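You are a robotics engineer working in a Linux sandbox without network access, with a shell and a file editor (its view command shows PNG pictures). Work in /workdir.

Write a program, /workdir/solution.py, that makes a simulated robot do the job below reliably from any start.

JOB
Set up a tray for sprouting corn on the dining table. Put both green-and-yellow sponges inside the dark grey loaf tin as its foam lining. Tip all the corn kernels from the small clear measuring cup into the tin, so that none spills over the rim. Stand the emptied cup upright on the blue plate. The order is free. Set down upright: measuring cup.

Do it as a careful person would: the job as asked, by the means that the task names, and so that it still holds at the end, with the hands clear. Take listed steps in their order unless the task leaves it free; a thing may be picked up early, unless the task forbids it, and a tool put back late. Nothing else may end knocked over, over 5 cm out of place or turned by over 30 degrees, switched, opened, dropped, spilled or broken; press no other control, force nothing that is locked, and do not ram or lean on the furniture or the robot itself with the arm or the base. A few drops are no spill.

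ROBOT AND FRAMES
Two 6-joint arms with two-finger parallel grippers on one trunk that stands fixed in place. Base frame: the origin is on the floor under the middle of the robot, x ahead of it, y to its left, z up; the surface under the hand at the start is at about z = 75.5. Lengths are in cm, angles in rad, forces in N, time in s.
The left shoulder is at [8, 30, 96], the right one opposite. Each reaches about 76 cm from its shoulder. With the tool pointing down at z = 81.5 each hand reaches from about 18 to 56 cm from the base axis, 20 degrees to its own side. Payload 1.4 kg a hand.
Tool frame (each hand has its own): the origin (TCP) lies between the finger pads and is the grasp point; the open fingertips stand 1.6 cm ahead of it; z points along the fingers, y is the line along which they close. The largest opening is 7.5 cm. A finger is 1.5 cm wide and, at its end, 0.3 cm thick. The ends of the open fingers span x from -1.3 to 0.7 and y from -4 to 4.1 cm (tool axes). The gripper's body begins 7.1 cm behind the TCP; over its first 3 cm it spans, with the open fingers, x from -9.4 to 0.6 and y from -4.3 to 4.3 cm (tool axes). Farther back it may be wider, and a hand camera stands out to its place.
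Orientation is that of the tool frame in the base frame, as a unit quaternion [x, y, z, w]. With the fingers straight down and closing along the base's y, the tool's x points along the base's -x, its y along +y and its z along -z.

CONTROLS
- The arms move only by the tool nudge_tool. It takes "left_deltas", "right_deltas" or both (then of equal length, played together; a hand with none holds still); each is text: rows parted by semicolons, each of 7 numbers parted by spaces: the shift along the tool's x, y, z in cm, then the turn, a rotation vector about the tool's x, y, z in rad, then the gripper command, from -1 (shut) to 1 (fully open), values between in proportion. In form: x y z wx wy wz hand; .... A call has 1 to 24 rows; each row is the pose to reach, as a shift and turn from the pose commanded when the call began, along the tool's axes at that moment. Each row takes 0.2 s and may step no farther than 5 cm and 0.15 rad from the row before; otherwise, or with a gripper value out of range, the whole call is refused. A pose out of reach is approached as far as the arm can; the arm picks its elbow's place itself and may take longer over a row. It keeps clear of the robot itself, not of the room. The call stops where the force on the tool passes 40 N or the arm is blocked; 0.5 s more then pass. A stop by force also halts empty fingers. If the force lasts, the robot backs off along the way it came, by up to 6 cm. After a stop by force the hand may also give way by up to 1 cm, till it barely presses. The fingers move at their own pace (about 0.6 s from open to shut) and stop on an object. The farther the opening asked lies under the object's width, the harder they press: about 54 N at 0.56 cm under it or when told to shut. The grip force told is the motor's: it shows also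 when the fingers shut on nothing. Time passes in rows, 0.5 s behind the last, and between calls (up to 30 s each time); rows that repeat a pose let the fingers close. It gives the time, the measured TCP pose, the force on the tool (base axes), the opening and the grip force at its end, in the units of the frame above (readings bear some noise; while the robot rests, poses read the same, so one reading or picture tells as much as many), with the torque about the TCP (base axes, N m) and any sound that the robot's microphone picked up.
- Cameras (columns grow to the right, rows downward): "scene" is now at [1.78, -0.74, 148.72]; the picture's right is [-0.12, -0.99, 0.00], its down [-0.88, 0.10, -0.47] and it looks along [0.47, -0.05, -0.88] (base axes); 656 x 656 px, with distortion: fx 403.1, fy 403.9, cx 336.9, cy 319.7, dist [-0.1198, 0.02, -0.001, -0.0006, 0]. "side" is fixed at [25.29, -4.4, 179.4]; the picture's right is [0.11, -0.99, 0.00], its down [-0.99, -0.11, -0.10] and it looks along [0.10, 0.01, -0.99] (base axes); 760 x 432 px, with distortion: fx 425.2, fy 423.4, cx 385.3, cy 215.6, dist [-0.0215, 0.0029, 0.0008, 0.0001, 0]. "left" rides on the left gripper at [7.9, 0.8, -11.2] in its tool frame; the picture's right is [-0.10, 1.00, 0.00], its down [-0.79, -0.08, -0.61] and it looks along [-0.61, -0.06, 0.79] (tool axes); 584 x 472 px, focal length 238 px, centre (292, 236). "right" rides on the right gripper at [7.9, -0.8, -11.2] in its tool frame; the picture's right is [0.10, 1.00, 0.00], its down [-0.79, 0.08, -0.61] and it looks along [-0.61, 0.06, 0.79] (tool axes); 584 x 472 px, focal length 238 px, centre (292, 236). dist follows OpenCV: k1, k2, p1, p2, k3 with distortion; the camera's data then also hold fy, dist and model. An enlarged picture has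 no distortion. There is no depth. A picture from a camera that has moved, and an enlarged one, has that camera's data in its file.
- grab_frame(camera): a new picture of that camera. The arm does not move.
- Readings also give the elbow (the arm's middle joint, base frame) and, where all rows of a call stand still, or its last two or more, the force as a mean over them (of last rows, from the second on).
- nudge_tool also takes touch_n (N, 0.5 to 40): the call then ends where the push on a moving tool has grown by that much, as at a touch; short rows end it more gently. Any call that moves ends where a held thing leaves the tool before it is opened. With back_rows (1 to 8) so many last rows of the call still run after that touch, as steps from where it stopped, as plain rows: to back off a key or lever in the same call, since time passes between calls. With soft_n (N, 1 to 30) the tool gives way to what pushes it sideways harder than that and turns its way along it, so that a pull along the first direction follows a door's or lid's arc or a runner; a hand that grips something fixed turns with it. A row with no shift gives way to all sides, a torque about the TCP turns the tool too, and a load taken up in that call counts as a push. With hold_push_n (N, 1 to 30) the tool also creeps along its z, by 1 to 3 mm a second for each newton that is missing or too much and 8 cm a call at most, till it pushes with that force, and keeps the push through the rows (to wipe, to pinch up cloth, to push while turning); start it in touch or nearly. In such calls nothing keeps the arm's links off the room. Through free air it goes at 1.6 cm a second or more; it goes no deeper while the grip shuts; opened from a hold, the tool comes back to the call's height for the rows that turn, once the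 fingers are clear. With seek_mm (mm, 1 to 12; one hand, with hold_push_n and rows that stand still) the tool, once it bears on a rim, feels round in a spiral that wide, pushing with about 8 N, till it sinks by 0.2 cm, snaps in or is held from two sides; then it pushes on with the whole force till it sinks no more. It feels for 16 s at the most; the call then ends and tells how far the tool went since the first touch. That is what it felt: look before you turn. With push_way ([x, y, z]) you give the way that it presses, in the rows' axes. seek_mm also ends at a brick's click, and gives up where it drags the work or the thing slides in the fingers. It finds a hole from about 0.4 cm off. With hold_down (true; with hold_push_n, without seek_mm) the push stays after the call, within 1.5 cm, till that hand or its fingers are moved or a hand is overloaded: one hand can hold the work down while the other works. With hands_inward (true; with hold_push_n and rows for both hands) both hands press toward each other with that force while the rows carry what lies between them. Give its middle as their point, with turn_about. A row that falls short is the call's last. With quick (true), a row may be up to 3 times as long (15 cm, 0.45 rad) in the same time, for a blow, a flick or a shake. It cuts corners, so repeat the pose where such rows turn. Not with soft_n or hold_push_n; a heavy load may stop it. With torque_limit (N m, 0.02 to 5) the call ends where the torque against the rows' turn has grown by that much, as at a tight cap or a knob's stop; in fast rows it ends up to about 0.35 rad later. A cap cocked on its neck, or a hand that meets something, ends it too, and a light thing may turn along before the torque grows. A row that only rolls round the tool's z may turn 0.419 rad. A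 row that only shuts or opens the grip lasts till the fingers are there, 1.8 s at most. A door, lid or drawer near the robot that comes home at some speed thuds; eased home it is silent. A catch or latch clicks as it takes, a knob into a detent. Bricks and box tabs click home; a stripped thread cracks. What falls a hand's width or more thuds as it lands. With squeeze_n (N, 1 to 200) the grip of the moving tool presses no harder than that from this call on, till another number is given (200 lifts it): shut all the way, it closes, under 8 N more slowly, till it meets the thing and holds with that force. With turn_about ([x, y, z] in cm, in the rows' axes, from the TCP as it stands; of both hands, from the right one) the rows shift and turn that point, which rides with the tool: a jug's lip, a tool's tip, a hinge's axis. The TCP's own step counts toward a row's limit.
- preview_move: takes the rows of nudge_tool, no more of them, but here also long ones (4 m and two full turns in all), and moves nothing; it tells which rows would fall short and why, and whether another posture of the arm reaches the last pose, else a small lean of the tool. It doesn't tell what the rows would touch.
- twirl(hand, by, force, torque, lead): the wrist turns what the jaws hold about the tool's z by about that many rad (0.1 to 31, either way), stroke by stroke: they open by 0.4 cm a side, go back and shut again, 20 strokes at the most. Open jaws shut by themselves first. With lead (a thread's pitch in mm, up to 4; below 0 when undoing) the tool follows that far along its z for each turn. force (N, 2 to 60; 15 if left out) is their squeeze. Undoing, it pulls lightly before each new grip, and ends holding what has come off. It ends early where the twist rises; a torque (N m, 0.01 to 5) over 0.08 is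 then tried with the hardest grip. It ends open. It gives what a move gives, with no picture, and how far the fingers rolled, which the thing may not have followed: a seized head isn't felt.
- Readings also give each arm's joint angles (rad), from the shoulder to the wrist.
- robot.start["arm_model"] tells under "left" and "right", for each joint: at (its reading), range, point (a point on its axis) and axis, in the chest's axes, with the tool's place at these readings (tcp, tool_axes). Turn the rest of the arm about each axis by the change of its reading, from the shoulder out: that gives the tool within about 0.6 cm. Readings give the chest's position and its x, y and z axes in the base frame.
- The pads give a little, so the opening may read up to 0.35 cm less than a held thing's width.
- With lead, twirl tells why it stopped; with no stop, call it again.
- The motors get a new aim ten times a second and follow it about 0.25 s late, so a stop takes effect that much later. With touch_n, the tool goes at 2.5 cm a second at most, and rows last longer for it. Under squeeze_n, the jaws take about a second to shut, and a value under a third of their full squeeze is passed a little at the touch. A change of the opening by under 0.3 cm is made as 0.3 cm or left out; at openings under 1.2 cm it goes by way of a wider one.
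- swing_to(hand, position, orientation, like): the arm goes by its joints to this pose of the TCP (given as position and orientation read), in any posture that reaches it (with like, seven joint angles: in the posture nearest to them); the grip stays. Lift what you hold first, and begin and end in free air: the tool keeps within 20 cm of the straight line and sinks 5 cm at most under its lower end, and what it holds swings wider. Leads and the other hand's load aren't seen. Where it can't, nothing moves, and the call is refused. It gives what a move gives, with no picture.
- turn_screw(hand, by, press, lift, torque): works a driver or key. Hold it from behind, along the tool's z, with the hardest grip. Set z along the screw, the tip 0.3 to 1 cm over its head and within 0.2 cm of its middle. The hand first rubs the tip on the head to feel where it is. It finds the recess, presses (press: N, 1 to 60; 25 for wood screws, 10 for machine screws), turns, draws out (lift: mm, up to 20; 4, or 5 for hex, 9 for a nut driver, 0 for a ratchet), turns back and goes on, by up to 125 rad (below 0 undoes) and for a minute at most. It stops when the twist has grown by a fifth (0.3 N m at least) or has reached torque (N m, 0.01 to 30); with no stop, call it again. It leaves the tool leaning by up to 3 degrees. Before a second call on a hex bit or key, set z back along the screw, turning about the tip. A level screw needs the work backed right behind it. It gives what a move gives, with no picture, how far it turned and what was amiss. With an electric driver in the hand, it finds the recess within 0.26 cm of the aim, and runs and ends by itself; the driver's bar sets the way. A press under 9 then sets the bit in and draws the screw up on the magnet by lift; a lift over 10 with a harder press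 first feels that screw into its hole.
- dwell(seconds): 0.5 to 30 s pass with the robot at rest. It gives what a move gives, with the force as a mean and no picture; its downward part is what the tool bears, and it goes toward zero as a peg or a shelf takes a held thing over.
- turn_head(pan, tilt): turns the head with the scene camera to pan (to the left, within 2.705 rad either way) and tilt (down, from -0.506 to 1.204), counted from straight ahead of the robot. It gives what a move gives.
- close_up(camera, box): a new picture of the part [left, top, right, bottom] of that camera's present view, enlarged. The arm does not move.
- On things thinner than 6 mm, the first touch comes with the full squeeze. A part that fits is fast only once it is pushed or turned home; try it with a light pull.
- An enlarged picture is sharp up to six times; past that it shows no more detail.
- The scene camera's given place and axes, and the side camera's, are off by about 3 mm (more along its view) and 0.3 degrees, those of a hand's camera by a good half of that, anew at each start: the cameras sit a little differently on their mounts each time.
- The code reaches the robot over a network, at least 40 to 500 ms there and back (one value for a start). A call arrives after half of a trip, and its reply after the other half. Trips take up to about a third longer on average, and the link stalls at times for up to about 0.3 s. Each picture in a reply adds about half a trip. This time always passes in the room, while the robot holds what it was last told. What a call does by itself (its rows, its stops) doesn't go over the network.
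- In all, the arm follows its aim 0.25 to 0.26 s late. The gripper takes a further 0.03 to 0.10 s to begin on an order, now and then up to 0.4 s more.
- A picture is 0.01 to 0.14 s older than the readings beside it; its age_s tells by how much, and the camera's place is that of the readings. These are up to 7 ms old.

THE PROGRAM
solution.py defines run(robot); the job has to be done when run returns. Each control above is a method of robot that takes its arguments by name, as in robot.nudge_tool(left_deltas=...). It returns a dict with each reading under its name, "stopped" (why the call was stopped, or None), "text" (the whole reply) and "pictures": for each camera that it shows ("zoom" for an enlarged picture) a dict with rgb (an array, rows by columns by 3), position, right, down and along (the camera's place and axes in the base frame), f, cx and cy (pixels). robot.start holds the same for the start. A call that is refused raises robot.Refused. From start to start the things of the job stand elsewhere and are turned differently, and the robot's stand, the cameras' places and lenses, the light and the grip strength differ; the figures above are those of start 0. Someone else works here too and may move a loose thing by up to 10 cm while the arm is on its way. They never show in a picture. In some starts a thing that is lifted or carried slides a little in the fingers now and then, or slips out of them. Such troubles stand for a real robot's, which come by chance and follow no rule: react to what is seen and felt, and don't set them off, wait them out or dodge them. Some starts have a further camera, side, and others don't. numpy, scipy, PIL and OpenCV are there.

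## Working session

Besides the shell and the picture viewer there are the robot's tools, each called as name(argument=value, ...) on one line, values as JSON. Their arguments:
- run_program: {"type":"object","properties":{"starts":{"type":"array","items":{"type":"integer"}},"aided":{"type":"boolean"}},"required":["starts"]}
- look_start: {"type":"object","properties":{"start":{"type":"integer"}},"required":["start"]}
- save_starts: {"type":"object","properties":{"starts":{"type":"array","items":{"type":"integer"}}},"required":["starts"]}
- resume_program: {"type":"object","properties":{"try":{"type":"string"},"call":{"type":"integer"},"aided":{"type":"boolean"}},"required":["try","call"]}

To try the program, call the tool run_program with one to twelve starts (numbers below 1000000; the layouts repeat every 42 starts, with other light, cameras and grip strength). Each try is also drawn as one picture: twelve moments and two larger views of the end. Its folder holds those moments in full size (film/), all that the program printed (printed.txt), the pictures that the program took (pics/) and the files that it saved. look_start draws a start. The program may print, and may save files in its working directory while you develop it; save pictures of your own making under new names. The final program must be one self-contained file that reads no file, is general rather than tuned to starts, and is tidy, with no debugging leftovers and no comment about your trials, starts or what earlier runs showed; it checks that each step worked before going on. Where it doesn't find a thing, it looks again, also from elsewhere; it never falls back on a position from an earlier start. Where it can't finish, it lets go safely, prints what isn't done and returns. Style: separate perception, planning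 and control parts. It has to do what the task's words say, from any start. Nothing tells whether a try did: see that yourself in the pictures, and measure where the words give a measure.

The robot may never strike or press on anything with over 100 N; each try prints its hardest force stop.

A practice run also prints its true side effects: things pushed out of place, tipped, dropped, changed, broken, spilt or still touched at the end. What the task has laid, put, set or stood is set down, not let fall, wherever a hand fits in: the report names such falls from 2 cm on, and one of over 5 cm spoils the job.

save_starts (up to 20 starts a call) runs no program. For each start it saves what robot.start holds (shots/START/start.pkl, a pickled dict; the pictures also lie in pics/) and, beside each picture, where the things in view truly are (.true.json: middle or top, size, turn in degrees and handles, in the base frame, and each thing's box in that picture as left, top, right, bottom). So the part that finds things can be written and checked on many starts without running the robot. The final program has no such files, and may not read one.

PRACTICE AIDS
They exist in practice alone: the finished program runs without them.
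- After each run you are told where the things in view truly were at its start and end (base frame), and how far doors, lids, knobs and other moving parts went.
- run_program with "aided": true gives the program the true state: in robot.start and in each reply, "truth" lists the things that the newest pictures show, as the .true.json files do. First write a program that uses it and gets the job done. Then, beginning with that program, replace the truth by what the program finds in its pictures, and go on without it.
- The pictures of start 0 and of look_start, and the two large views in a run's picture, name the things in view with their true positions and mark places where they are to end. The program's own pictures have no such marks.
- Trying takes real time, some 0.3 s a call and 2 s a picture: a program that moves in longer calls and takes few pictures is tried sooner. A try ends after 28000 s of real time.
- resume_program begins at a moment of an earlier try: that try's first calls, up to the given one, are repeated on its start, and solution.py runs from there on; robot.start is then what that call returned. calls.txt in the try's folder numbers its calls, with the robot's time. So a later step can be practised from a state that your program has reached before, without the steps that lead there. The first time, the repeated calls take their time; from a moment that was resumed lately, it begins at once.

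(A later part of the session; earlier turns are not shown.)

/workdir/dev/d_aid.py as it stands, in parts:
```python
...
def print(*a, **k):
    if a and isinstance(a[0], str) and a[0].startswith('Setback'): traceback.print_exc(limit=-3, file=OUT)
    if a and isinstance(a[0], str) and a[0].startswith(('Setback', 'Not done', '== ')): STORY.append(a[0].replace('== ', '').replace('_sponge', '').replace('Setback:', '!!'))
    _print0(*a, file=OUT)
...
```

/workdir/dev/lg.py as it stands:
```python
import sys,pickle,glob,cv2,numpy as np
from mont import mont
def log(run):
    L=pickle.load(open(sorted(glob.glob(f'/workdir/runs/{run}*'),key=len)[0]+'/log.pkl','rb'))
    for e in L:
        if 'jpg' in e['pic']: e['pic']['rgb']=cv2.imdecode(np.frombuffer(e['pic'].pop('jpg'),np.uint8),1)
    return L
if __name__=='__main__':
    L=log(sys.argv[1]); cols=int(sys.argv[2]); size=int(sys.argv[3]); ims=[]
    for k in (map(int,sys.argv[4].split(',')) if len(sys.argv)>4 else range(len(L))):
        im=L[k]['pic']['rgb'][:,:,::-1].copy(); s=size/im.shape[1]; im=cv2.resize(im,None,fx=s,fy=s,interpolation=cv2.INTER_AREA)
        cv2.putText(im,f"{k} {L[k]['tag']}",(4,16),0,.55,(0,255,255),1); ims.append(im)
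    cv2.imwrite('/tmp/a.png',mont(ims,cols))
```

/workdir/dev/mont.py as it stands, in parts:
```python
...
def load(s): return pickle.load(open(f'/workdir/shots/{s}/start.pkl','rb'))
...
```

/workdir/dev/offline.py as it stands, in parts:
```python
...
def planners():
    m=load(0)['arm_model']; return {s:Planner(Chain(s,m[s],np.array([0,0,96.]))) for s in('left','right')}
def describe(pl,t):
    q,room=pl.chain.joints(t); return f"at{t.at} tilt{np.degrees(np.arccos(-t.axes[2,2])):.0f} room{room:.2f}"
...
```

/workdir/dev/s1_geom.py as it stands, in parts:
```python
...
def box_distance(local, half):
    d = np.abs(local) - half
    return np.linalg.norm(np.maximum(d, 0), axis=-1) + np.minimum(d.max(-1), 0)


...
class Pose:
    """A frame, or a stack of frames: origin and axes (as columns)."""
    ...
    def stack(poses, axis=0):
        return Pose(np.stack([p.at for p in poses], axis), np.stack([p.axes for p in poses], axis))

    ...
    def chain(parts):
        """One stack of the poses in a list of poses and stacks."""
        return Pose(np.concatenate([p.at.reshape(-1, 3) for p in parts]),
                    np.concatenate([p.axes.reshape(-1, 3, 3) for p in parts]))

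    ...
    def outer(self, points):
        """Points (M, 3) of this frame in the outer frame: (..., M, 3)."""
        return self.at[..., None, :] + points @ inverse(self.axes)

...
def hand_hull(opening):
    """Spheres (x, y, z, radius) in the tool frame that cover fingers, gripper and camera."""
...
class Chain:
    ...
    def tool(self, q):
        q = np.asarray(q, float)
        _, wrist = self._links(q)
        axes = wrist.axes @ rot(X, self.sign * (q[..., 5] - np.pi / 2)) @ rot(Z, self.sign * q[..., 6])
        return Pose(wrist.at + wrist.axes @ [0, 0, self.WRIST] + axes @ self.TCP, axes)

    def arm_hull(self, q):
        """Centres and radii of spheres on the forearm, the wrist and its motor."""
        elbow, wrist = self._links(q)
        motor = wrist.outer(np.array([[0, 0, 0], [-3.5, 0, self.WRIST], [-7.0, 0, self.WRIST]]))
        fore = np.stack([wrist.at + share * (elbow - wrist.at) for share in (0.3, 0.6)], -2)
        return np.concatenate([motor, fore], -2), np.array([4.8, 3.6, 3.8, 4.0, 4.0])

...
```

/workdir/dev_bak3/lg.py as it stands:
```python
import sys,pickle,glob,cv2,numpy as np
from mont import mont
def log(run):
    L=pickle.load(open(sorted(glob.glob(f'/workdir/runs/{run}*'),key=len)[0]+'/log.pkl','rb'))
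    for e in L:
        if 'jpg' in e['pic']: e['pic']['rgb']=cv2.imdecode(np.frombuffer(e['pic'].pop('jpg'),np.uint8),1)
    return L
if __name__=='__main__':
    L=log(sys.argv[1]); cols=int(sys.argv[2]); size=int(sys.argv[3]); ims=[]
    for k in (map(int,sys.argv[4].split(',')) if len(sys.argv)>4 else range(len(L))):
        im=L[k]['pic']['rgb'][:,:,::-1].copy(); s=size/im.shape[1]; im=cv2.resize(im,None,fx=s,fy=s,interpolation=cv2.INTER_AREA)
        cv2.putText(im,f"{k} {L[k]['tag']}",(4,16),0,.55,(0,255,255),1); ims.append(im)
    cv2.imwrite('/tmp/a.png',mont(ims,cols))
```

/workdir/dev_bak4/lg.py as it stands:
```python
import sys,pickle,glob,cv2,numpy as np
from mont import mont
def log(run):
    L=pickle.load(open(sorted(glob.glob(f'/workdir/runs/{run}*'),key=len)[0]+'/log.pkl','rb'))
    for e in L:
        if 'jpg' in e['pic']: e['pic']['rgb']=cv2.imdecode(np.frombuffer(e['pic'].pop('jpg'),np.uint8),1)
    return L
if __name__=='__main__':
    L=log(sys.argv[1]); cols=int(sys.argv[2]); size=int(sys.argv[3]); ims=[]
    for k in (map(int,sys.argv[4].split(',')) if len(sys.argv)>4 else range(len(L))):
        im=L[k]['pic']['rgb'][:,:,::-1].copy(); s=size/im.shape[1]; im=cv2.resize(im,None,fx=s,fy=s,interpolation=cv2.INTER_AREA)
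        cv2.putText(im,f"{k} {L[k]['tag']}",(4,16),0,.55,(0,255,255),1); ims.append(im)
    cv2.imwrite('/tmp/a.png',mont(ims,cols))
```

```bash
cd /workdir/dev; sed -n 335,405p s2_see.py; cat d_aid.py; cat offline.py
```

```text
            hidden |= grown(view.silhouette(sponge.outer(SPONGE_BODY)), 1)
        sponge = find_sponge(view, world, region, hidden)
        if sponge is None or any(np.linalg.norm(sponge.at - other.at) < 3.0 for other in world.sponges):
            break
        world = replace(world, sponges=world.sponges + (sponge,))
    return world


def cup_candidates(view, tin, plate):
    """Poses of things that look like the upright cup, on the table or on the plate, best first."""
    hidden = np.zeros(view.shape, bool) if tin is None else view.silhouette(tin.outer(TIN_BODY))
    cells = view.from_above((view.cues["grey"] > -1.2) & (view.foam < 0.45) & ~grown(hidden, 2), CUP_HEIGHT / 2)
    fits = Fitter(view, CUP_LOOK).search(grown(grown(cells, -1), 1), turned([0.0]))
    cups = [fit.pose for fit in fits if fit.quality > 0.55]
    return [view.lifted(cup, PLATE_FLOOR) if plate is not None and World(plate=plate).on_plate(cup) else cup for cup in cups]


def corn_area(view, cup):
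    """How many square cm of corn show in the cup on the blue plate."""
    inside = view.silhouette(cup.outer(solid(circle(CUP_FOOT, 0.2), circle(CUP_FOOT, 2.5))))
    return (inside & (view.blue < -0.15)).sum() * (view.depth(cup.at) / view.focal[0]) ** 2


def find_top(view, things):
    """The plan cells of the table's top: all that lies between the things and the smooth wood round them."""
    slope = np.hypot(*np.gradient(cv2.GaussianBlur(view.light, (0, 0), 1.2)))
    rough, light = view.sample(cv2.blur(slope, (5, 5)), PLAN), view.sample(view.light, PLAN)
    near = grown(things, 8) & ~grown(things, 3)
    wood = view.from_above(view.blue < -0.5, 0.0) & (np.abs(light - np.median(light[near])) < 0.5)
    wood &= rough < 2.5 * np.quantile(rough[near], 0.3)
    parts = [patch for patch in patches(grown(wood, -1), 30) if (patch & near).any() or patch.sum() > 250]
    return filled(np.logical_or.reduce([things] + [grown(patch, 2) for patch in parts]))


def find_clutter(view, known, top):
    """How high other things stand on each plan cell: a pale wooden stand, and what is narrow and not brown."""
    plain = np.median(view.sample(view.light, PLAN[top]))
    wood = (view.light > plain + 0.7) & (view.foam > 0.0) & (view.blue < -0.3) & (view.red < 0.4) & ~known
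    heights = np.zeros(top.shape)
    stands = patches(grown(grown(view.from_above(wood, STAND_HEIGHT) & grown(top, -3), -3), 3), 200)
    if stands:
        centre, radius = cv2.minEnclosingCircle(PLAN[max(stands, key=np.sum)][:, :2].astype(np.float32))
        heights[np.linalg.norm(PLAN[..., :2] - centre, axis=-1) < radius] = STAND_HEIGHT
    cloth = grown(grown((view.red > 0.6) & (view.light > plain + 0.6), -1), 6)
    unknown = known | cloth | view.hidden | ~view.silhouette(PLAN[grown(top, -3) & ~grown(top, -5)])
    width = int(9.0 * view.focal[0] / np.median(view.depth(PLAN[top])))
    odd = cv2.morphologyEx(np.where(unknown, 2.0, view.blue), cv2.MORPH_TOPHAT, np.ones((width, width))) > 0.25
    odd &= (view.blue > -0.75) & (view.foam < 0.08)
    if heights.any():
        stand = view.silhouette(PLAN[grown(heights > 0, -1)] + STAND_HEIGHT * UP)
        odd |= stand & ((view.light < plain + 0.5) | (view.blue > np.median(view.blue[stand]) + 0.25))
    odd = np.logical_or.reduce([odd & ~unknown] + [filled(patch) for patch in patches(grown(grown(odd & ~unknown, -1), 3), 80)])
    levels = heights[..., None] + np.arange(0.5, 10.0)
    tall = np.cumprod(view.sample(odd, PLAN[:, :, None] + levels[..., None] * UP) > 0.5, -1).sum(-1)
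    return np.minimum(heights + np.where(tall > 3, tall, 0), 10.0)


def map_table(view, world):
    """The world with its fields of the table's top and of the clutter on it."""
    bodies = [(world.tin, TIN_BODY), (world.plate, PLATE_BODY), (world.cup, CUP_BODY)] + [(s, SPONGE_BODY) for s in world.sponges]
    known = grown(np.logical_or.reduce([view.silhouette(pose.outer(body)) for pose, body in bodies if pose is not None]), 3)
    top = find_top(view, world.things_distance(PLAN + UP) < 1.0)
    solids = find_clutter(view, known, top)[..., None] > np.arange(20.0)
    solids[0, 0, 0] = True
    return replace(world, top=Field(ndimage.distance_transform_edt(top), PLAN[0, 0, :2]),
                   clutter=Field(ndimage.distance_transform_edt(~solids) - 0.3, PLAN[0, 0]))


@dataclass
class Sighting:
    """A thing as a hand camera shows it. The hand is not quite where it is read, so the thing seems shifted and tilted."""


import pickle, traceback, sys, time as _time
np.set_printoptions(precision=2, suppress=True, linewidth=200)
LOG = []
def t_things(r):
    t = r.get('truth') or []
    return t if isinstance(t, list) else t['things']
def t_yaw(t):
    c = np.array(t['corners'])[:, :2]
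    e = sorted([c[(i+1) % 4]-c[i] for i in range(4)], key=lambda v: -np.linalg.norm(v))
    return np.arctan2(e[0][1], e[0][0])
def t_brief(th):
    return [(t['name'], t['centre'], t.get('tilt', t.get('top_z')), round(np.degrees(t_yaw(t))) if 'corners' in t else t.get('yaw')) for t in th if t['name'] in ('sponge', 'loaf tin', 'measuring beaker', 'side plate')]
def pk(p): return None if p is None else (p.at, p.axes)
def show(p):
    if p is None: return 'None'
    if isinstance(p, Sighting): return f'seen {show(p.seen)} upright {p.upright.at} shift {p.upright.at - p.known.at} moved {p.moved}'
    if isinstance(p, Pose): return f'{p.at} yaw{np.degrees(p.yaw):.0f} up{p.axes[:, 2]}'
    if isinstance(p, World): return f'tin {show(p.tin)} | plate {show(p.plate)} | cup {show(p.cup)} corn {p.corn} | ' + ' | '.join('sp ' + show(s) for s in p.sponges)
    if isinstance(p, tuple): return '(' + ', '.join(show(x) for x in p) + ')'
    if isinstance(p, Slide): return f'Slide above={p.from_above} from {p.tools.at[2]} to {p.tools.at[-1]} end {show(p.end)}'
    return str(p)[:60]
TAG = ['start', {}]
STORY = []
OUT = open('log.txt', 'w')
_print0 = print
def print(*a, **k):
    if a and isinstance(a[0], str) and a[0].startswith('Setback'): traceback.print_exc(limit=-3, file=OUT)
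    if a and isinstance(a[0], str) and a[0].startswith(('Setback', 'Not done', '== ')): STORY.append(a[0].replace('== ', '').replace('_sponge', '').replace('Setback:', '!!'))
    _print0(*a, file=OUT)
class Spy:
    def __init__(self, robot): self.r = robot; self.arms = []; self.eyes = None
    def __getattr__(self, name):
        f = getattr(self.r, name)
        if name in ('grab_frame', 'close_up'):
            def g(**k):
                r = f(**k)
                cam, pic = next(iter(r['pictures'].items())) if len(r['pictures']) == 1 else (('zoom', r['pictures']['zoom']) if name == 'close_up' else (k['camera'], r['pictures'][k['camera']]))
                pic = dict(pic); pic['jpg'] = cv2.imencode('.png', pic.pop('rgb'))[1].tobytes()
                LOG.append(dict(tag=TAG[0], args=TAG[1], cam=cam, pic=pic, truth=t_things(r), gains=getattr(self.eyes, 'gains', None),
                                arms={a.side: dict(tool=pk(a.tool), q=a.q, opening=a.opening) for a in self.arms}))
                print('  shot', len(LOG)-1, cam, TAG[0], t_brief(t_things(r)) if cam != 'zoom' else '')
                return r
            return g
        return f
def wrap_method(cls, name, tag=False):
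    f0 = getattr(cls, name)
    def f(self, *a, **k):
        if tag: TAG[:] = [name, [pk(x) if isinstance(x, Pose) else (pk(x.known), pk(x.seen), pk(x.tool)) if isinstance(x, Sighting) else x if isinstance(x, np.ndarray) else None for x in a]]
        t0 = _time.process_time()
        if not tag: print(f'== {name}', show(tuple(x for x in a if isinstance(x, (Pose, Slide)))))
        r = f0(self, *a, **k)
        if tag: print(f'   -> {name} ({_time.process_time()-t0:.1f}s)', show(r))
        return r
    setattr(cls, name, f)
for _n in ('survey', 'sponges_round', 'sponge', 'cup', 'tin', 'plate', 'held_sponge', 'held_cup', 'sponge_in_hand'): wrap_method(Eyes, _n, True)
for _n in ('look_round_tin', 'let_go', 'put_down', 'topple_sponge', 'release_sponge', 'slide_sponge', 'take_sponge', 'lay_sponge', 'take_cup', 'pour', 'stand_cup'): wrap_method(Job, _n)
_best_fit0 = best_fit
def best_fit(fits, least):
    fits = list(fits)
    if fits and TAG[0] != 'survey': print('     fits', [(round(float(f.support), 2), round(float(f.in_sight), 2)) for f in fits][:4])
    return _best_fit0(fits, least)
_play0 = Arm._play
def _play(self, poses, **o):
    try: return _play0(self, poses, **o)
    finally:
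        d = difference(self.tool, self.aim)
        print(f' t{self.now:.1f} {self.side} n{len(poses)} at{self.tool.at} off{d[:3]} {np.degrees(d[3:]).round(1)} F{self.force} w{self.opening} gf{self.gf} room{self.chain.joints(self.aim)[1]:.2f}')
Arm._play = _play
_read0 = Arm.read
def _read(self, r):
    _read0(self, r); self.now = r['time']; self.gf = r[self.side+'_gripper_force']; self.force = np.array(r[self.side+'_ft_force'])
    if r.get('stopped') or 'sound' in r.get('text', '') or 'reach' in r.get('text', ''):
        print('   TEXT', ' / '.join(l for l in r['text'].split('\n') if not l.startswith(('left_', 'right_', 'chest', 'head', 'time', 'truth')))[:300])
Arm.read = _read
_einit0 = Eyes.__init__
def _einit(self, robot, arms):
    robot.arms = arms; robot.eyes = self; _einit0(self, robot, arms)
Eyes.__init__ = _einit
_run0 = run
def run(robot):
    try: _run0(Spy(robot))
    except Exception as e: traceback.print_exc(file=OUT); STORY.append('CRASH ' + repr(e))
    finally:
        pickle.dump(LOG, open('log.pkl', 'wb'))
        OUT.close(); _print0(' '.join(w for i, w in enumerate(STORY) if STORY[max(i-2, 0):i].count(w) == 0 or w == 'slide'))
import sys,time,pickle
src=''.join(open(f'/workdir/dev/{n}.py').read() for n in ('s0_head','s1_geom','s2_see','s3_plan'))
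exec(compile(src,'all','exec'))
from mont import load
from tab2 import things,spyaw
np.set_printoptions(precision=2,suppress=True,linewidth=200)
def truth_world(th):
    w=World(); sp=[]; cyl=[]
    for t in th:
        c=t['centre']; n=t['name']
        if n=='loaf tin': w.tin=Pose.flat(c[0],c[1],TABLE,deg(t['yaw']))
        elif n=='side plate': w.plate=Pose.flat(c[0],c[1],TABLE)
        elif n=='measuring beaker': w.cup=Pose.flat(c[0],c[1],t['foot_top_z'][0])
        elif n=='sponge': sp.append(Pose.flat(c[0],c[1],c[2],spyaw(t)[0]))
        elif n=='serving turntable': cyl.append((c[0],c[1],13.2,78.3)); tt=np.array(c)
        else:
            cyl.append((c[0],c[1],t['size'][0]/2,t['foot_top_z'][1]))
            if n=='salt shaker': ty=deg(t['yaw'])
    w.sponges=tuple(sp)
    # room frame from the turntable: table edges
    ty={0:deg(-135),1:deg(-90),2:deg(-180)}[0 if -35<tt[1]<0 else 1 if tt[1]>0 else 2]
    fr=Pose.flat(tt[0],tt[1],TABLE,ty+np.pi/2)
    g=fr@Pose.flat(-12,40,0); cyl.append((g.at[0],g.at[1],3.3,84.5))
    corner=np.array([0,-90,TABLE]); P=np.stack(np.meshgrid(np.arange(120),np.arange(200),np.arange(20),indexing='ij'),-1)+corner
    d=np.min([box_distance(np.stack([np.hypot(P[...,0]-x,P[...,1]-y),P[...,2]-z+20],-1),[r,20]) for x,y,r,z in cyl],0)
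    w.clutter=Field(d,corner)
    L=fr.inner(P[:,:,0].astype(float)); w.top=Field(np.minimum(L[...,0]+44,L[...,1]+35),corner[:2])
    return w
def planners():
    m=load(0)['arm_model']; return {s:Planner(Chain(s,m[s],np.array([0,0,96.]))) for s in('left','right')}
def describe(pl,t):
    q,room=pl.chain.joints(t); return f"at{t.at} tilt{np.degrees(np.arccos(-t.axes[2,2])):.0f} room{room:.2f}"
from mont import mont
def tool_of(r,side): return Pose(np.array(r[side+'_position']),Rotation.from_quat(r[side+'_orientation']).as_matrix())
def canvas(v): return np.clip(v.rgb[:,:,::-1],0,255).astype(np.uint8).copy()
def hull_draw(im,v,P,col=(0,255,255)):
    h=cv2.convexHull(np.clip(v.project(P)*16,-1e6,1e6).astype(np.int32)); cv2.polylines(im,[h],True,col,1,cv2.LINE_AA,4)
def mask_draw(im,m,col): im[m&~ndimage.binary_erosion(m)]=col
```

```bash
cd /workdir/dev; cat s4_ctl.py s5_job.py
```

```text
# ======================================================================================
# Control
# ======================================================================================

class Setback(Exception):
    """A step did not work out; the job looks again and plans anew."""


def difference(goal, pose):
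    """The shift and turn, in base axes, that lead from a pose to a goal."""
    return np.r_[goal.at - pose.at, Rotation.from_matrix(goal.axes @ pose.axes.T).as_rotvec()]


def legs(path, step, turn):
    """The lengths of a path's legs, in rows of at most `step` cm and `turn` rad."""
    turns = Rotation.from_matrix(path.axes)
    return np.maximum(np.linalg.norm(np.diff(path.at, axis=0), axis=1) / step, (turns[1:] * turns[:-1].inv()).magnitude() / turn)


def poses_along(path, lengths, shares):
    """The poses at the given shares of a path whose legs have these lengths."""
    progress = np.r_[0.0, np.cumsum(lengths + 1e-6)]
    stops = np.minimum(shares, 1.0) * progress[-1]
    at = np.stack([np.interp(stops, progress, values) for values in path.at.T], -1)
    return Pose(at, Slerp(progress, Rotation.from_matrix(path.axes))(stops).as_matrix())


def rows_along(chain, path, step, turn):
    """Poses along a path, one for each row: within reach, slow near full stretch, and eased at both ends."""
    lengths = legs(path, step, turn)
    q = chain.attainable(poses_along(path, lengths, np.linspace(0, 1, 2 + int(8 * lengths.sum()))))
    path = chain.tool(q)
    lengths = np.maximum(legs(path, step, turn), np.abs(np.diff(q, axis=0)).max(1) / (1.3 * turn))
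    lengths *= np.maximum(0.7 / chain.bend(q[1:]), 1.0)
    rows = np.arange(np.ceil(lengths.sum() + 1.6))
    speeds = np.minimum(np.minimum(rows, rows[::-1]) + 1, 2.5)
    return poses_along(path, lengths, np.cumsum(speeds) / speeds.sum())


class Arm:
    """Drives one arm. `tool` is where the hand is read to be, `aim` where it has been told to be."""
    FAST, STEADY, SLOW, POURING = (4.5, 0.12), (2.5, 0.1), (1.0, 0.05), (1.0, 0.035)   # cm and rad a row
    MOST_OFFSET = np.array([2.0, 2.0, 2.5, 0.08, 0.08, 0.08])

    def __init__(self, robot, side):
        self.robot, self.side = robot, side
        self.chain = Chain(side, robot.start["arm_model"][side], np.array(robot.start["chest position"], float))
        self.planner = Planner(self.chain)
        self.read(robot.start)
        self.aim, self.jaws, self.parked = self.tool, 1.0, False
        self.adrift = False                               # after a stop, the aim is known only roughly
        self.taken_at, self.laden_hull = None, None       # of the last thing taken

    def read(self, reply):
        def value(name):
            return np.array(reply[f"{self.side}_{name}"], float)

        self.tool = Pose(value("position"), Rotation.from_quat(value("orientation")).as_matrix())
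        self.q = value("joint angles")
        self.opening, self.squeeze = float(value("gripper_width")), float(value("gripper_force"))

    def _play(self, poses, **options):
        """Run the first of the poses as the rows of one call; tells the poses that are left and whether it was cut short."""
        local = self.aim.inv() @ poses[:24]
        rows = np.c_[local.at, Rotation.from_matrix(local.axes).as_rotvec(), np.full(len(local), self.jaws)]
        jumps = np.flatnonzero(np.linalg.norm(np.diff(rows[:, 3:6], axis=0), axis=1) > 0.148)
        count = jumps[0] + 1 if len(jumps) else len(rows)
        text = "; ".join(" ".join(f"{value:.4f}" for value in row) for row in rows[:count])
        try:
            reply = self.robot.nudge_tool(**{f"{self.side}_deltas": text}, **options)
        except self.robot.Refused as refusal:
            raise Setback(f"a move was refused: {refusal}") from refusal
        self.read(reply)
        stop = reply["stopped"]
        self.aim, self.adrift = (self.tool, True) if stop else (poses[count - 1], self.adrift)
        if stop and not ("held thing" in stop and self.holds_something):
            raise Setback(f"the {self.side} arm was stopped: {stop}")
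        done = np.linalg.norm(poses.at[:count] - self.tool.at, axis=1).argmin() + 1 if stop else count
        return poses[done:], bool(stop)

    def move(self, *parts, pace=STEADY):
        """Command the hand through poses or stacks of poses."""
        poses, afresh = Pose.chain(parts), True
        while len(poses):
            poses, afresh = self._play(rows_along(self.chain, Pose.chain([self.aim, poses]), *pace) if afresh else poses)

    def track(self, *parts, pace=STEADY):
        """Like move, but making up for the sag and lag that the hand has now."""
        offset = np.clip(difference(self.aim, self.tool), -self.MOST_OFFSET, self.MOST_OFFSET)
        path = Pose.chain(parts)
        self.move(Pose(path.at + offset[:3], Rotation.from_rotvec(offset[3:]).as_matrix() @ path.axes), pace=pace)

    def settle(self, goal, tries=1):
        """Bring the hand slowly to a pose by its readings."""
        for _ in range(tries):
            self.track(goal, pace=self.SLOW)
            if alike(goal, self.tool, 0.4, 0.05):
                break

    @property
    def borne(self):
        """How far the hand stays above its aim."""
        return self.tool.at[2] - self.aim.at[2]

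    def lower_to_rest(self, depth):
        """Lower the hand till its load is borne and it stays behind, then ease off; tells whether that came to pass."""
        lag = max(self.borne, 0.3)
        for _ in range(int(np.ceil(depth / 0.8))):
            self.move(self.aim.moved(-0.8 * UP), pace=self.SLOW)
            pressed = self.borne - lag
            if pressed > 0.9:
                self.move(self.aim.moved(pressed * UP), pace=self.SLOW)
                return True
        return False

    def set_jaws(self, opening, squeeze=None):
        jaws = 2.0 * opening / OPENING - 1.0
        if jaws != self.jaws:
            self.jaws = jaws
            self._play(self.aim[None], **({} if squeeze is None else {"squeeze_n": squeeze}))

    def take(self, laden_hull, opening, squeeze=None):
        self.taken_at, self.laden_hull = self.tool, laden_hull
        self.set_jaws(opening, squeeze)

    @property
    def holds_something(self):
        return self.jaws < 0.5 and self.opening > 1.5 and self.squeeze > 1.0

    def lift_load(self):
        """Raise what is held above the things on the table, and right it as it stood when it was taken."""
        self.rise(max(self.taken_at.at[2] + TIN_HEIGHT + 4.0 - self.tool.at[2], 3.0))
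        leaning = self.tool.axes @ self.taken_at.axes.T @ UP
        turn = unit(np.cross(leaning, UP)) * np.arccos(np.clip(leaning[2], -1.0, 1.0))
        self.move(Pose(self.aim.at, Rotation.from_rotvec(turn).as_matrix() @ self.aim.axes))

    def wait(self, seconds):
        self.read(self.robot.dwell(seconds=seconds))

    def rise(self, height, pace=STEADY):
        self.move(self.planner.raised(self.tool, height), pace=pace)

    def travel(self, world, goal, hull, pace=FAST):
        """Go to a tool pose through free air."""
        way = self.planner.route(world, self.q, self.chain.joints(goal)[0], hull)
        self.move(self.chain.tool(way[:-1]), goal, pace=pace)
        self.parked = False

    def fold(self):
        """From the start, draw the hand in and fold the arm up in its own plane."""
        way = np.concatenate([np.linspace(self.q, TUCK, 8)[1:], np.linspace(TUCK, REST, 8)[1:]])
        self.move(self.chain.tool(way), pace=self.FAST)
        self.parked = True

    def park(self, world):
        rest = self.chain.tool(REST)
        if not self.parked:
            self.travel(world, rest, hand_hull(self.opening))
            self.parked = True
        if self.adrift:
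            with suppress(self.robot.Refused):
                self.read(self.robot.swing_to(hand=self.side, position=rest.at.tolist(), like=REST.tolist(),
                                              orientation=Rotation.from_matrix(rest.axes).as_quat().tolist()))
                self.aim, self.adrift = rest, False


# ======================================================================================
# The job
# ======================================================================================

SPONGE_PINCH = 5.0        # opening of the jaws
CUP_SQUEEZE = 15.0        # N


def expect(value, complaint):
    if value is None or value is False:
        raise Setback(complaint)
    return value


def in_place(sighting, name):
    expect(sighting is not None and not sighting.moved, f"{name} is not where it was")
    return sighting


class Job:
    def __init__(self, robot):
        self.arms = {side: Arm(robot, side) for side in ("left", "right")}
        self.planners = {side: arm.planner for side, arm in self.arms.items()}
        self.eyes = Eyes(robot, list(self.arms.values()))
        self.world = World()
        self.slides = 0       # since a sponge was last carried
        self.lining = ()      # the sponges' poses in the tin, once corn lies on them

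    def do(self):
        """Survey the table and do the next step, till all is done or the tries for it are used up."""
        tries = {self.topple_sponge: 5, self.advance_sponge: 14, self.empty_cup: 5}
        for arm in self.arms.values():
            arm.fold()
        for _ in range(sum(tries.values()) + 3):
            try:
                self.survey()
                step = next((step for step in self.open_steps() if tries[step]), None)
                if step is None:
                    break
                tries[step] -= 1
                step()
            except (Setback, ValueError, cv2.error) as why:
                print(f"Setback: {why}.")
                self.let_go()
        for shortcoming in self.shortcomings():
            print(f"Not done: {shortcoming}.")

    def loose_sponges(self):
        """The flat sponges that are not in the tin, the nearest first."""
        loose = [s for s in self.world.sponges if lies_flat(s) and not self.world.in_tin(s)]
        return sorted(loose, key=lambda s: min(p.distance(s.at) for p in self.planners.values()))

    def cup_is_done(self):
        return self.world.on_plate(self.world.cup) and not self.world.corn

    def open_steps(self):
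        if self.world.tin and not all(map(lies_flat, self.world.sponges)):
            yield self.topple_sponge
        if self.world.tin and self.loose_sponges():
            yield self.advance_sponge
        if self.world.tin and self.world.cup and self.world.plate and not self.cup_is_done():
            yield self.empty_cup

    def shortcomings(self):
        texts = {self.topple_sponge: "a sponge does not lie flat", self.advance_sponge: "a sponge is not in the tin",
                 self.empty_cup: "the cup does not stand empty on the plate"}
        return [f"{name} was not found" for name in self.world.missing()] + [texts[step] for step in self.open_steps()]

    def survey(self):
        for arm in self.arms.values():
            arm.park(self.world)
        self.world = self.eyes.survey(self.lining)
        if self.world.tin and len(self.world.sponges) < 2:
            self.look_round_tin()

    def look_round_tin(self):
        """Look with a hand camera for a sponge that the head cannot see."""
        arm = self.by_distance(self.world.tin.at)[0]
        arm.travel(self.world, expect(arm.planner.lookout(self.world), "no way to look round the tin"), hand_hull(arm.opening))
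        self.world = self.eyes.sponges_round(arm, self.world)
        arm.park(self.world)

    def let_go(self):
        """Set down what is still held, and lift the hands clear."""
        for arm in self.arms.values():
            if not arm.parked:
                arm.planner.mishaps.append(arm.tool)
                if arm.holds_something:
                    self.put_down(arm)
                with suppress(Setback):
                    arm.rise(HOVER)

    def put_down(self, arm):
        """Stand a load on a free part of the table or, with no way to one, on what is under it."""
        level = arm.taken_at.at[2]
        with suppress(Setback):
            arm.lift_load()
            arm.track(expect(arm.planner.way_down(self.world, arm.tool, level, arm.laden_hull), "no free place"))
        with suppress(Setback):
            arm.lower_to_rest(arm.tool.at[2] - level + 3.0)
        with suppress(Setback):
            arm.set_jaws(OPENING)

    def sight_tin(self, arm, load, last=None):
        """A sighting of the tin; where it has been moved, the world follows."""
        tin = expect(self.eyes.tin(arm, load, self.world.tin, last), "the tin is out of sight")
        if tin.moved:
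            self.world = self.world.with_tin(levelled(tin.upright, TABLE))
        return tin

    def sight_plate(self, arm, load, last=None):
        plate = expect(self.eyes.plate(arm, load, self.world.plate, last), "the plate is out of sight")
        if plate.moved:
            self.world = replace(self.world, plate=levelled(plate.upright, TABLE))
        return plate

    def by_distance(self, place):
        return sorted(self.arms.values(), key=lambda arm: arm.planner.distance(place))

    # ---- sponges ----

    def topple_sponge(self):
        sponge = next(s for s in self.world.sponges if not lies_flat(s))
        side, slide = topple_plan(self.planners, self.world, sponge)
        self.slide_sponge(self.arms[side], sponge, expect(slide, "a standing sponge is out of reach"))

    def advance_sponge(self):
        """Carry a sponge into the tin, or first slide it to where it can be taken."""
        for relief, sponge in itertools.product((0.0, 0.7, 1.4, 2.1), self.loose_sponges()):
            planners = {side: replace(p, spare=p.spare - relief) for side, p in self.planners.items()}
            side, plan = sponge_plan(planners, self.world, sponge, 0.3 + 0.4 * self.slides)
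            arm = self.arms[side]
            if isinstance(plan, Slide):
                self.slides += 1
                return self.slide_sponge(arm, sponge, plan)
            if plan is not None:
                self.slides = 0
                return self.lay_sponge(arm, self.take_sponge(arm, sponge, plan))
        raise Setback("a sponge is out of reach")

    def slide_sponge(self, arm, sponge, slide):
        def sighted(last):
            seen = in_place(self.eyes.sponge(arm, sponge, last) or last, "a sponge")
            return seen, arm.planner.within_reach(seen.corrected(slide.tools))

        arm.set_jaws(0.0)
        arm.travel(self.world, slide.tools[0], hand_hull(0.0))
        seen, tools = sighted(None)
        arm.settle(tools[1].moved(0.0 if slide.from_above else 2.5 * UP), 2)
        seen, tools = sighted(seen)
        if slide.from_above:
            for _ in range(3):
                arm.track(tools[2].moved(-DRAG_DEPTH * UP), pace=arm.SLOW)
                seen, tools = sighted(seen)
                if arm.tool.at[2] < tools.at[2, 2] - 0.1 or arm.borne > 2.0:
                    break
            ease = max(arm.borne - DRAG_DEPTH - 1.0, 0.0) * UP
            arm.move(tools[2:].moved(arm.aim.at + ease - tools.at[2]), pace=arm.SLOW)
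        else:
            arm.settle(tools[1], 2)
            seen, tools = sighted(seen)
            for part in (tools[1:4], tools[4:]):
                arm.track(part, pace=arm.SLOW)
            arm.move(arm.tool.moved(1.2 * unit(tools.at[-2] - tools.at[-1])))
        arm.rise(HOVER)

    def straddle(self, arm, sponge, grip):
        """Lower the open fingers beside a sponge in stages, each only when they are seen to be in line with it."""
        heights, stage = (GRIP_DEPTH + 0.8, GRIP_DEPTH - 0.8, 0.0), 0
        seen = in_place(self.eyes.sponge(arm, sponge), "a sponge")
        for _ in range(8):
            goal = seen.corrected(grip).moved(heights[stage] * UP)
            if arm.chain.joints(goal)[1] < 0.0:
                break
            arm.settle(goal)
            before, seen = seen, in_place(self.eyes.sponge(arm, sponge, seen) or (seen if stage == 2 else None), "a sponge")
            miss = (arm.tool.at - seen.corrected(grip).at) @ seen.upright.axes
            tipped = (seen.tilt - before.tilt)[:, 2] @ sponge.axes[:, 1]
            if stage > 0 and abs(tipped) > 0.07:          # toward a finger that has landed on its edge
                seen, stage, grip = before, 0, grip.moved(0.25 * np.sign(tipped) * sponge.axes[:, 1])
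            elif abs(miss[1]) > (0.3, 0.55, 0.9)[stage]:
                stage = 0
            elif stage < 2:
                stage += 1
            elif miss[2] < 0.6:
                return
        arm.planner.spare += 1.5
        raise Setback("the fingers did not get round a sponge")

    def take_sponge(self, arm, sponge, grip):
        """Lift a sponge; tells its pose in the hand."""
        held = grip.inv() @ sponge
        arm.set_jaws(OPENING)
        arm.travel(self.world, grip.moved(HOVER * UP), hand_hull(OPENING))
        self.straddle(arm, sponge, grip)
        self.world = self.world.without(sponge)
        arm.take(np.concatenate([hand_hull(SPONGE_PINCH), carried(sponge_hull(), held)]), SPONGE_PINCH)
        arm.rise(TIN_HEIGHT + 3.0)
        expect(arm.holds_something, "a sponge did not come up with the hand")
        return expect(self.eyes.held_sponge(arm, held), "a sponge is not held as it should be")

    def lay_sponge(self, arm, held):
        """Carry the held sponge into the tin, starting over where the tin is moved or the sponge slides."""
        for _ in range(4):
            tool = expect(lining_pose(self.planners, arm.side, self.world, held), "no way to lay the sponge as it is held")
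            arm.travel(self.world, arm.planner.raised(tool, TIN_HEIGHT + 3.3)[-1], arm.laden_hull, arm.STEADY)
            goal, held = self.line_up(arm, tool, held)
            if goal is not None:
                arm.settle(goal.moved((arm.tool.at[2] - goal.at[2]) / 2 * UP))
                arm.settle(goal)
                spot = tool @ held
                above_floor = spot.at[2] - half_height(spot.axes) - TABLE - TIN_FLOOR
                arm.lower_to_rest(above_floor + arm.tool.at[2] - goal.at[2] - 0.8)
                return self.release_sponge(arm, held)
            arm.rise(2.5)
        raise Setback("the tin or the sponge does not stay in place")

    def line_up(self, arm, tool, planned):
        """Bring the sponge down to the rim, in line with the spot where `tool` would lay it as planned.

        Tells the readings at which to let go, or None where that plan no longer fits, and the present hold.
        """
        spot, held, tin, low = tool @ planned, planned, None, False
        at_rim = TABLE + TIN_HEIGHT + half_height(spot.axes) - spot.at[2]
        for look in range(7):
            expect(arm.holds_something, "the sponge is not in the hand")
            held = self.eyes.held_sponge(arm, planned) or held
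            tin = self.sight_tin(arm, held.outer(SPONGE_BODY), tin)
            if tin.moved or not alike(held, planned, 1.0, deg(10)):
                return None, held
            goal = tin.corrected(tool.moved(spot.at - (tool @ held).at))
            miss = np.abs((arm.tool.at - goal.at) @ self.world.tin.axes)
            if look == 6 or low and miss[0] < 0.7 and miss[1] < 0.35:
                return goal, held
            low = look % 2 == 1
            arm.settle(goal.moved((at_rim + (0.7 if low else 2.0)) * UP))

    def release_sponge(self, arm, held):
        """Open the jaws as far as the tin's walls allow while the hand rises, and see that the sponge stays behind."""
        down = arm.aim
        for twist in (0.0, 0.1, -0.1):
            arm.move(Pose(down.at, rot(Z, twist) @ down.axes), pace=arm.SLOW)
            arm.set_jaws(RELEASE_OPENING)
            arm.move(arm.tool.moved(1.8 * UP), pace=arm.SLOW)
            arm.set_jaws(OPENING)
            arm.rise(TIN_HEIGHT, arm.SLOW)
            if not self.eyes.sponge_in_hand(arm, held):
                return
        raise Setback("a sponge sticks between the fingers")

    # ---- cup ----

    def empty_cup(self):
        for arm in self.by_distance(self.world.cup.at):
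            _, grip, cup = arm.planner.best_cup_plan(self.world)
            if grip is not None:
                self.take_cup(arm, grip, cup)
                self.pour(arm, grip)
                return self.stand_cup(arm, grip)
        raise Setback("the cup is out of reach")

    def carry_plan(self, arm, plan, taken, complaint):
        """Plan the held cup's next way by the grip that it has slid to, else by the one it was taken with: grip and plan."""
        expect(arm.holds_something, "the cup is not in the hand")
        for grip in (self.eyes.held_cup(arm, taken.inv()).inv(), taken):
            found = plan(self.world, levelled(arm.tool @ grip.inv()), grip)
            if found is not None:
                return grip, *found
        raise Setback(complaint)

    def take_cup(self, arm, grip, cup):
        arm.set_jaws(OPENING)
        arm.travel(self.world, (cup @ grip).moved(9.0 * UP), hand_hull(OPENING))
        seen = in_place(self.eyes.cup(arm, cup), "the cup")
        for height in (5.0, 0.0, 0.0):
            arm.settle(seen.corrected(cup @ grip).moved(height * UP), 2)
            seen = in_place(self.eyes.cup(arm, cup, seen), "the cup")
            if np.linalg.norm(seen.corrected(cup @ grip).at - arm.tool.at) < 0.5:
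                break
        self.world = replace(self.world, cup=None)
        arm.take(arm.planner.laden_hull(grip), 0.0, CUP_SQUEEZE)
        expect(abs(arm.opening - 4.7) < 0.8, "the fingers did not shut on the cup")
        arm.rise(CARRY_HEIGHT - cup.at[2])

    def pour(self, arm, taken):
        """Tilt the cup over the tin as far as the corn stays in, see that the tin is still there, and tip it out."""
        dry = int((POUR_TILTS < deg(75)).sum())
        for _ in range(4):
            grip, way, cups = self.carry_plan(arm, arm.planner.best_pour, taken, "no way to pour")
            load = grip.inv().outer(CUP_BODY)
            arm.move(way @ grip)
            tin = self.sight_tin(arm, load)
            if tin.moved:
                continue
            tools = levelled(tin.upright, TABLE) @ self.world.tin.inv() @ cups @ grip
            arm.track(tools[:dry])
            later = self.sight_tin(arm, load)
            if not later.moved and alike(later.upright, tin.upright, 2.5, deg(12)):
                if sum(map(self.world.in_tin, self.world.sponges)) == 2:
                    self.lining = [self.world.tin.inv() @ sponge for sponge in self.world.sponges]
                return self.tip_out(arm, tools, dry)
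            arm.track(tools[:dry][::-1])
        raise Setback("the tin does not stay in place")

    @staticmethod
    def tip_out(arm, tools, dry):
        for first in range(dry, len(tools), 2):
            arm.track(tools[first:first + 2], pace=arm.POURING)
        arm.wait(0.5)
        arm.track(tools[[-2, -1, -2, -1, -1]], pace=arm.FAST)
        arm.wait(1.0)
        arm.track(tools[::-1])

    def stand_cup(self, arm, taken):
        for _ in range(4):
            grip, way, cup = self.carry_plan(arm, arm.planner.to_plate, taken, "no way to the plate")
            arm.move(way @ grip)
            if self.hover_over_plate(arm, cup, grip):
                expect(arm.lower_to_rest(4.5), "the cup did not come to rest on the plate")
                arm.set_jaws(OPENING)
                return arm.rise(9.0)
            arm.rise(CARRY_HEIGHT - (arm.tool @ grip.inv()).at[2])
        raise Setback("the plate does not stay in place")

    def hover_over_plate(self, arm, cup, grip):
        """Bring the held cup to just above its pose on the plate; tells whether the plate is still under it."""
        load = grip.inv().outer(CUP_BODY)
        plate = self.sight_plate(arm, load)
        for height, tries in ((4.0, 2), (1.3, 1)):
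            if not plate.moved:
                arm.settle(plate.corrected(cup @ grip).moved(height * UP), tries)
                plate = self.sight_plate(arm, load, plate)
        return not plate.moved and np.linalg.norm((plate.corrected(cup @ grip).at - arm.tool.at)[:2]) < 2.0


def run(robot):
    Job(robot).do()
```

```bash
cd /workdir/dev; cat > t60.py <<'E'
from offline import *
L=pickle.load(open('/workdir/runs/042_start235/log.pkl','rb'))
for t in L[3]['truth']: print(t['name'],t['centre'],t.get('size'),t.get('foot_top_z'))
pl=planners()['right']
for i in (33,34,35):
    a=L[i]['arms']['right']; tool=Pose(*a['tool'])
    print(i,describe(pl,tool)); print(tool.axes)
    h=hand_hull(0.0); P=tool.outer(h[:,:3])
    links,rad=pl.chain.arm_hull(a['q'])
    P=np.r_[P,links]; R=np.r_[h[:,3],rad]
    d=box_distance(np.stack([np.hypot(P[:,0]-50,P[:,1]+47),P[:,2]-78.3+20],-1),[13.2,20])-R
    k=np.argsort(d)[:4]
    for j in k: print('  ',j,len(h),P[j],R[j],d[j], h[j] if j<len(h) else '')
E
python3 t60.py; python3 lg.py 042_start235 3 584 33,34,35
```

```text
sponge [58.3, -6.2, 77.1] None None
loaf tin [57.0, -24.0, 79.0] [25.0, 13.0, 7.0] [75.5, 82.5]
sponge [76.1, -36.6, 77.1] None None
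measuring beaker [39.0, -33.8, 79.3] [5.2, 4.9, 7.5] [75.5, 83.0]
side plate [31.0, -12.0, 76.6] [19.0, 19.0, 2.2] [75.5, 77.7]
33 at[ 71.77 -42.92  83.26] tilt50 room0.27
[[-0.08  0.66  0.75]
 [ 0.98 -0.09  0.19]
 [ 0.19  0.75 -0.64]]
   45 61 [ 65.   -52.15  83.57] 1.1935229249991912 4.707187223216945 [-8.4  -3.4  -7.    1.19]
   50 61 [ 64.66 -48.24  84.34] 1.1181939596635242 5.108640987369053 [-4.4  -3.4  -7.    1.12]
   40 61 [ 64.33 -44.33  85.11] 1.0837691168653378 5.8639603344037985 [-0.4  -3.4  -7.    1.08]
   34 61 [ 67.25 -49.34  83.28] 0.23560016771004216 6.279848063612825 [-5.9  -2.39 -4.6   0.24]
34 at[ 71.84 -42.87  80.68] tilt50 room0.24
[[-0.08  0.67  0.74]
 [ 0.98 -0.1   0.19]
 [ 0.2   0.74 -0.64]]
   45 61 [ 65.06 -52.09  80.97] 1.1935229249991912 2.5964278834143415 [-8.4  -3.4  -7.    1.19]
   50 61 [ 64.74 -48.19  81.77] 1.1181939596635242 2.698017921597094 [-4.4  -3.4  -7.    1.12]
   40 61 [ 64.42 -44.28  82.58] 1.0837691168653378 3.439650121349188 [-0.4  -3.4  -7.    1.08]
   46 61 [ 66.19 -52.26  82.22] 1.1819713843089492 4.294355290073469 [-8.4  -1.7  -7.    1.18]
35 at[ 71.82 -42.75  78.71] tilt50 room0.25
[[-0.08  0.66  0.74]
 [ 0.98 -0.1   0.19]
 [ 0.2   0.74 -0.64]]
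   50 61 [ 64.71 -48.06  79.78] 1.1181939596635242 1.0274692540836476 [-4.4  -3.4  -7.    1.12]
   45 61 [ 65.03 -51.97  78.98] 1.1935229249991912 1.524848090683538 [-8.4  -3.4  -7.    1.19]
   40 61 [ 64.39 -44.16  80.59] 1.0837691168653378 1.6354976237084735 [-0.4  -3.4  -7.    1.08]
   52 61 [ 65.48 -48.78  83.59] 3.2505395148728367 2.5472354998859696 [-4.4   0.   -9.    3.25]
```

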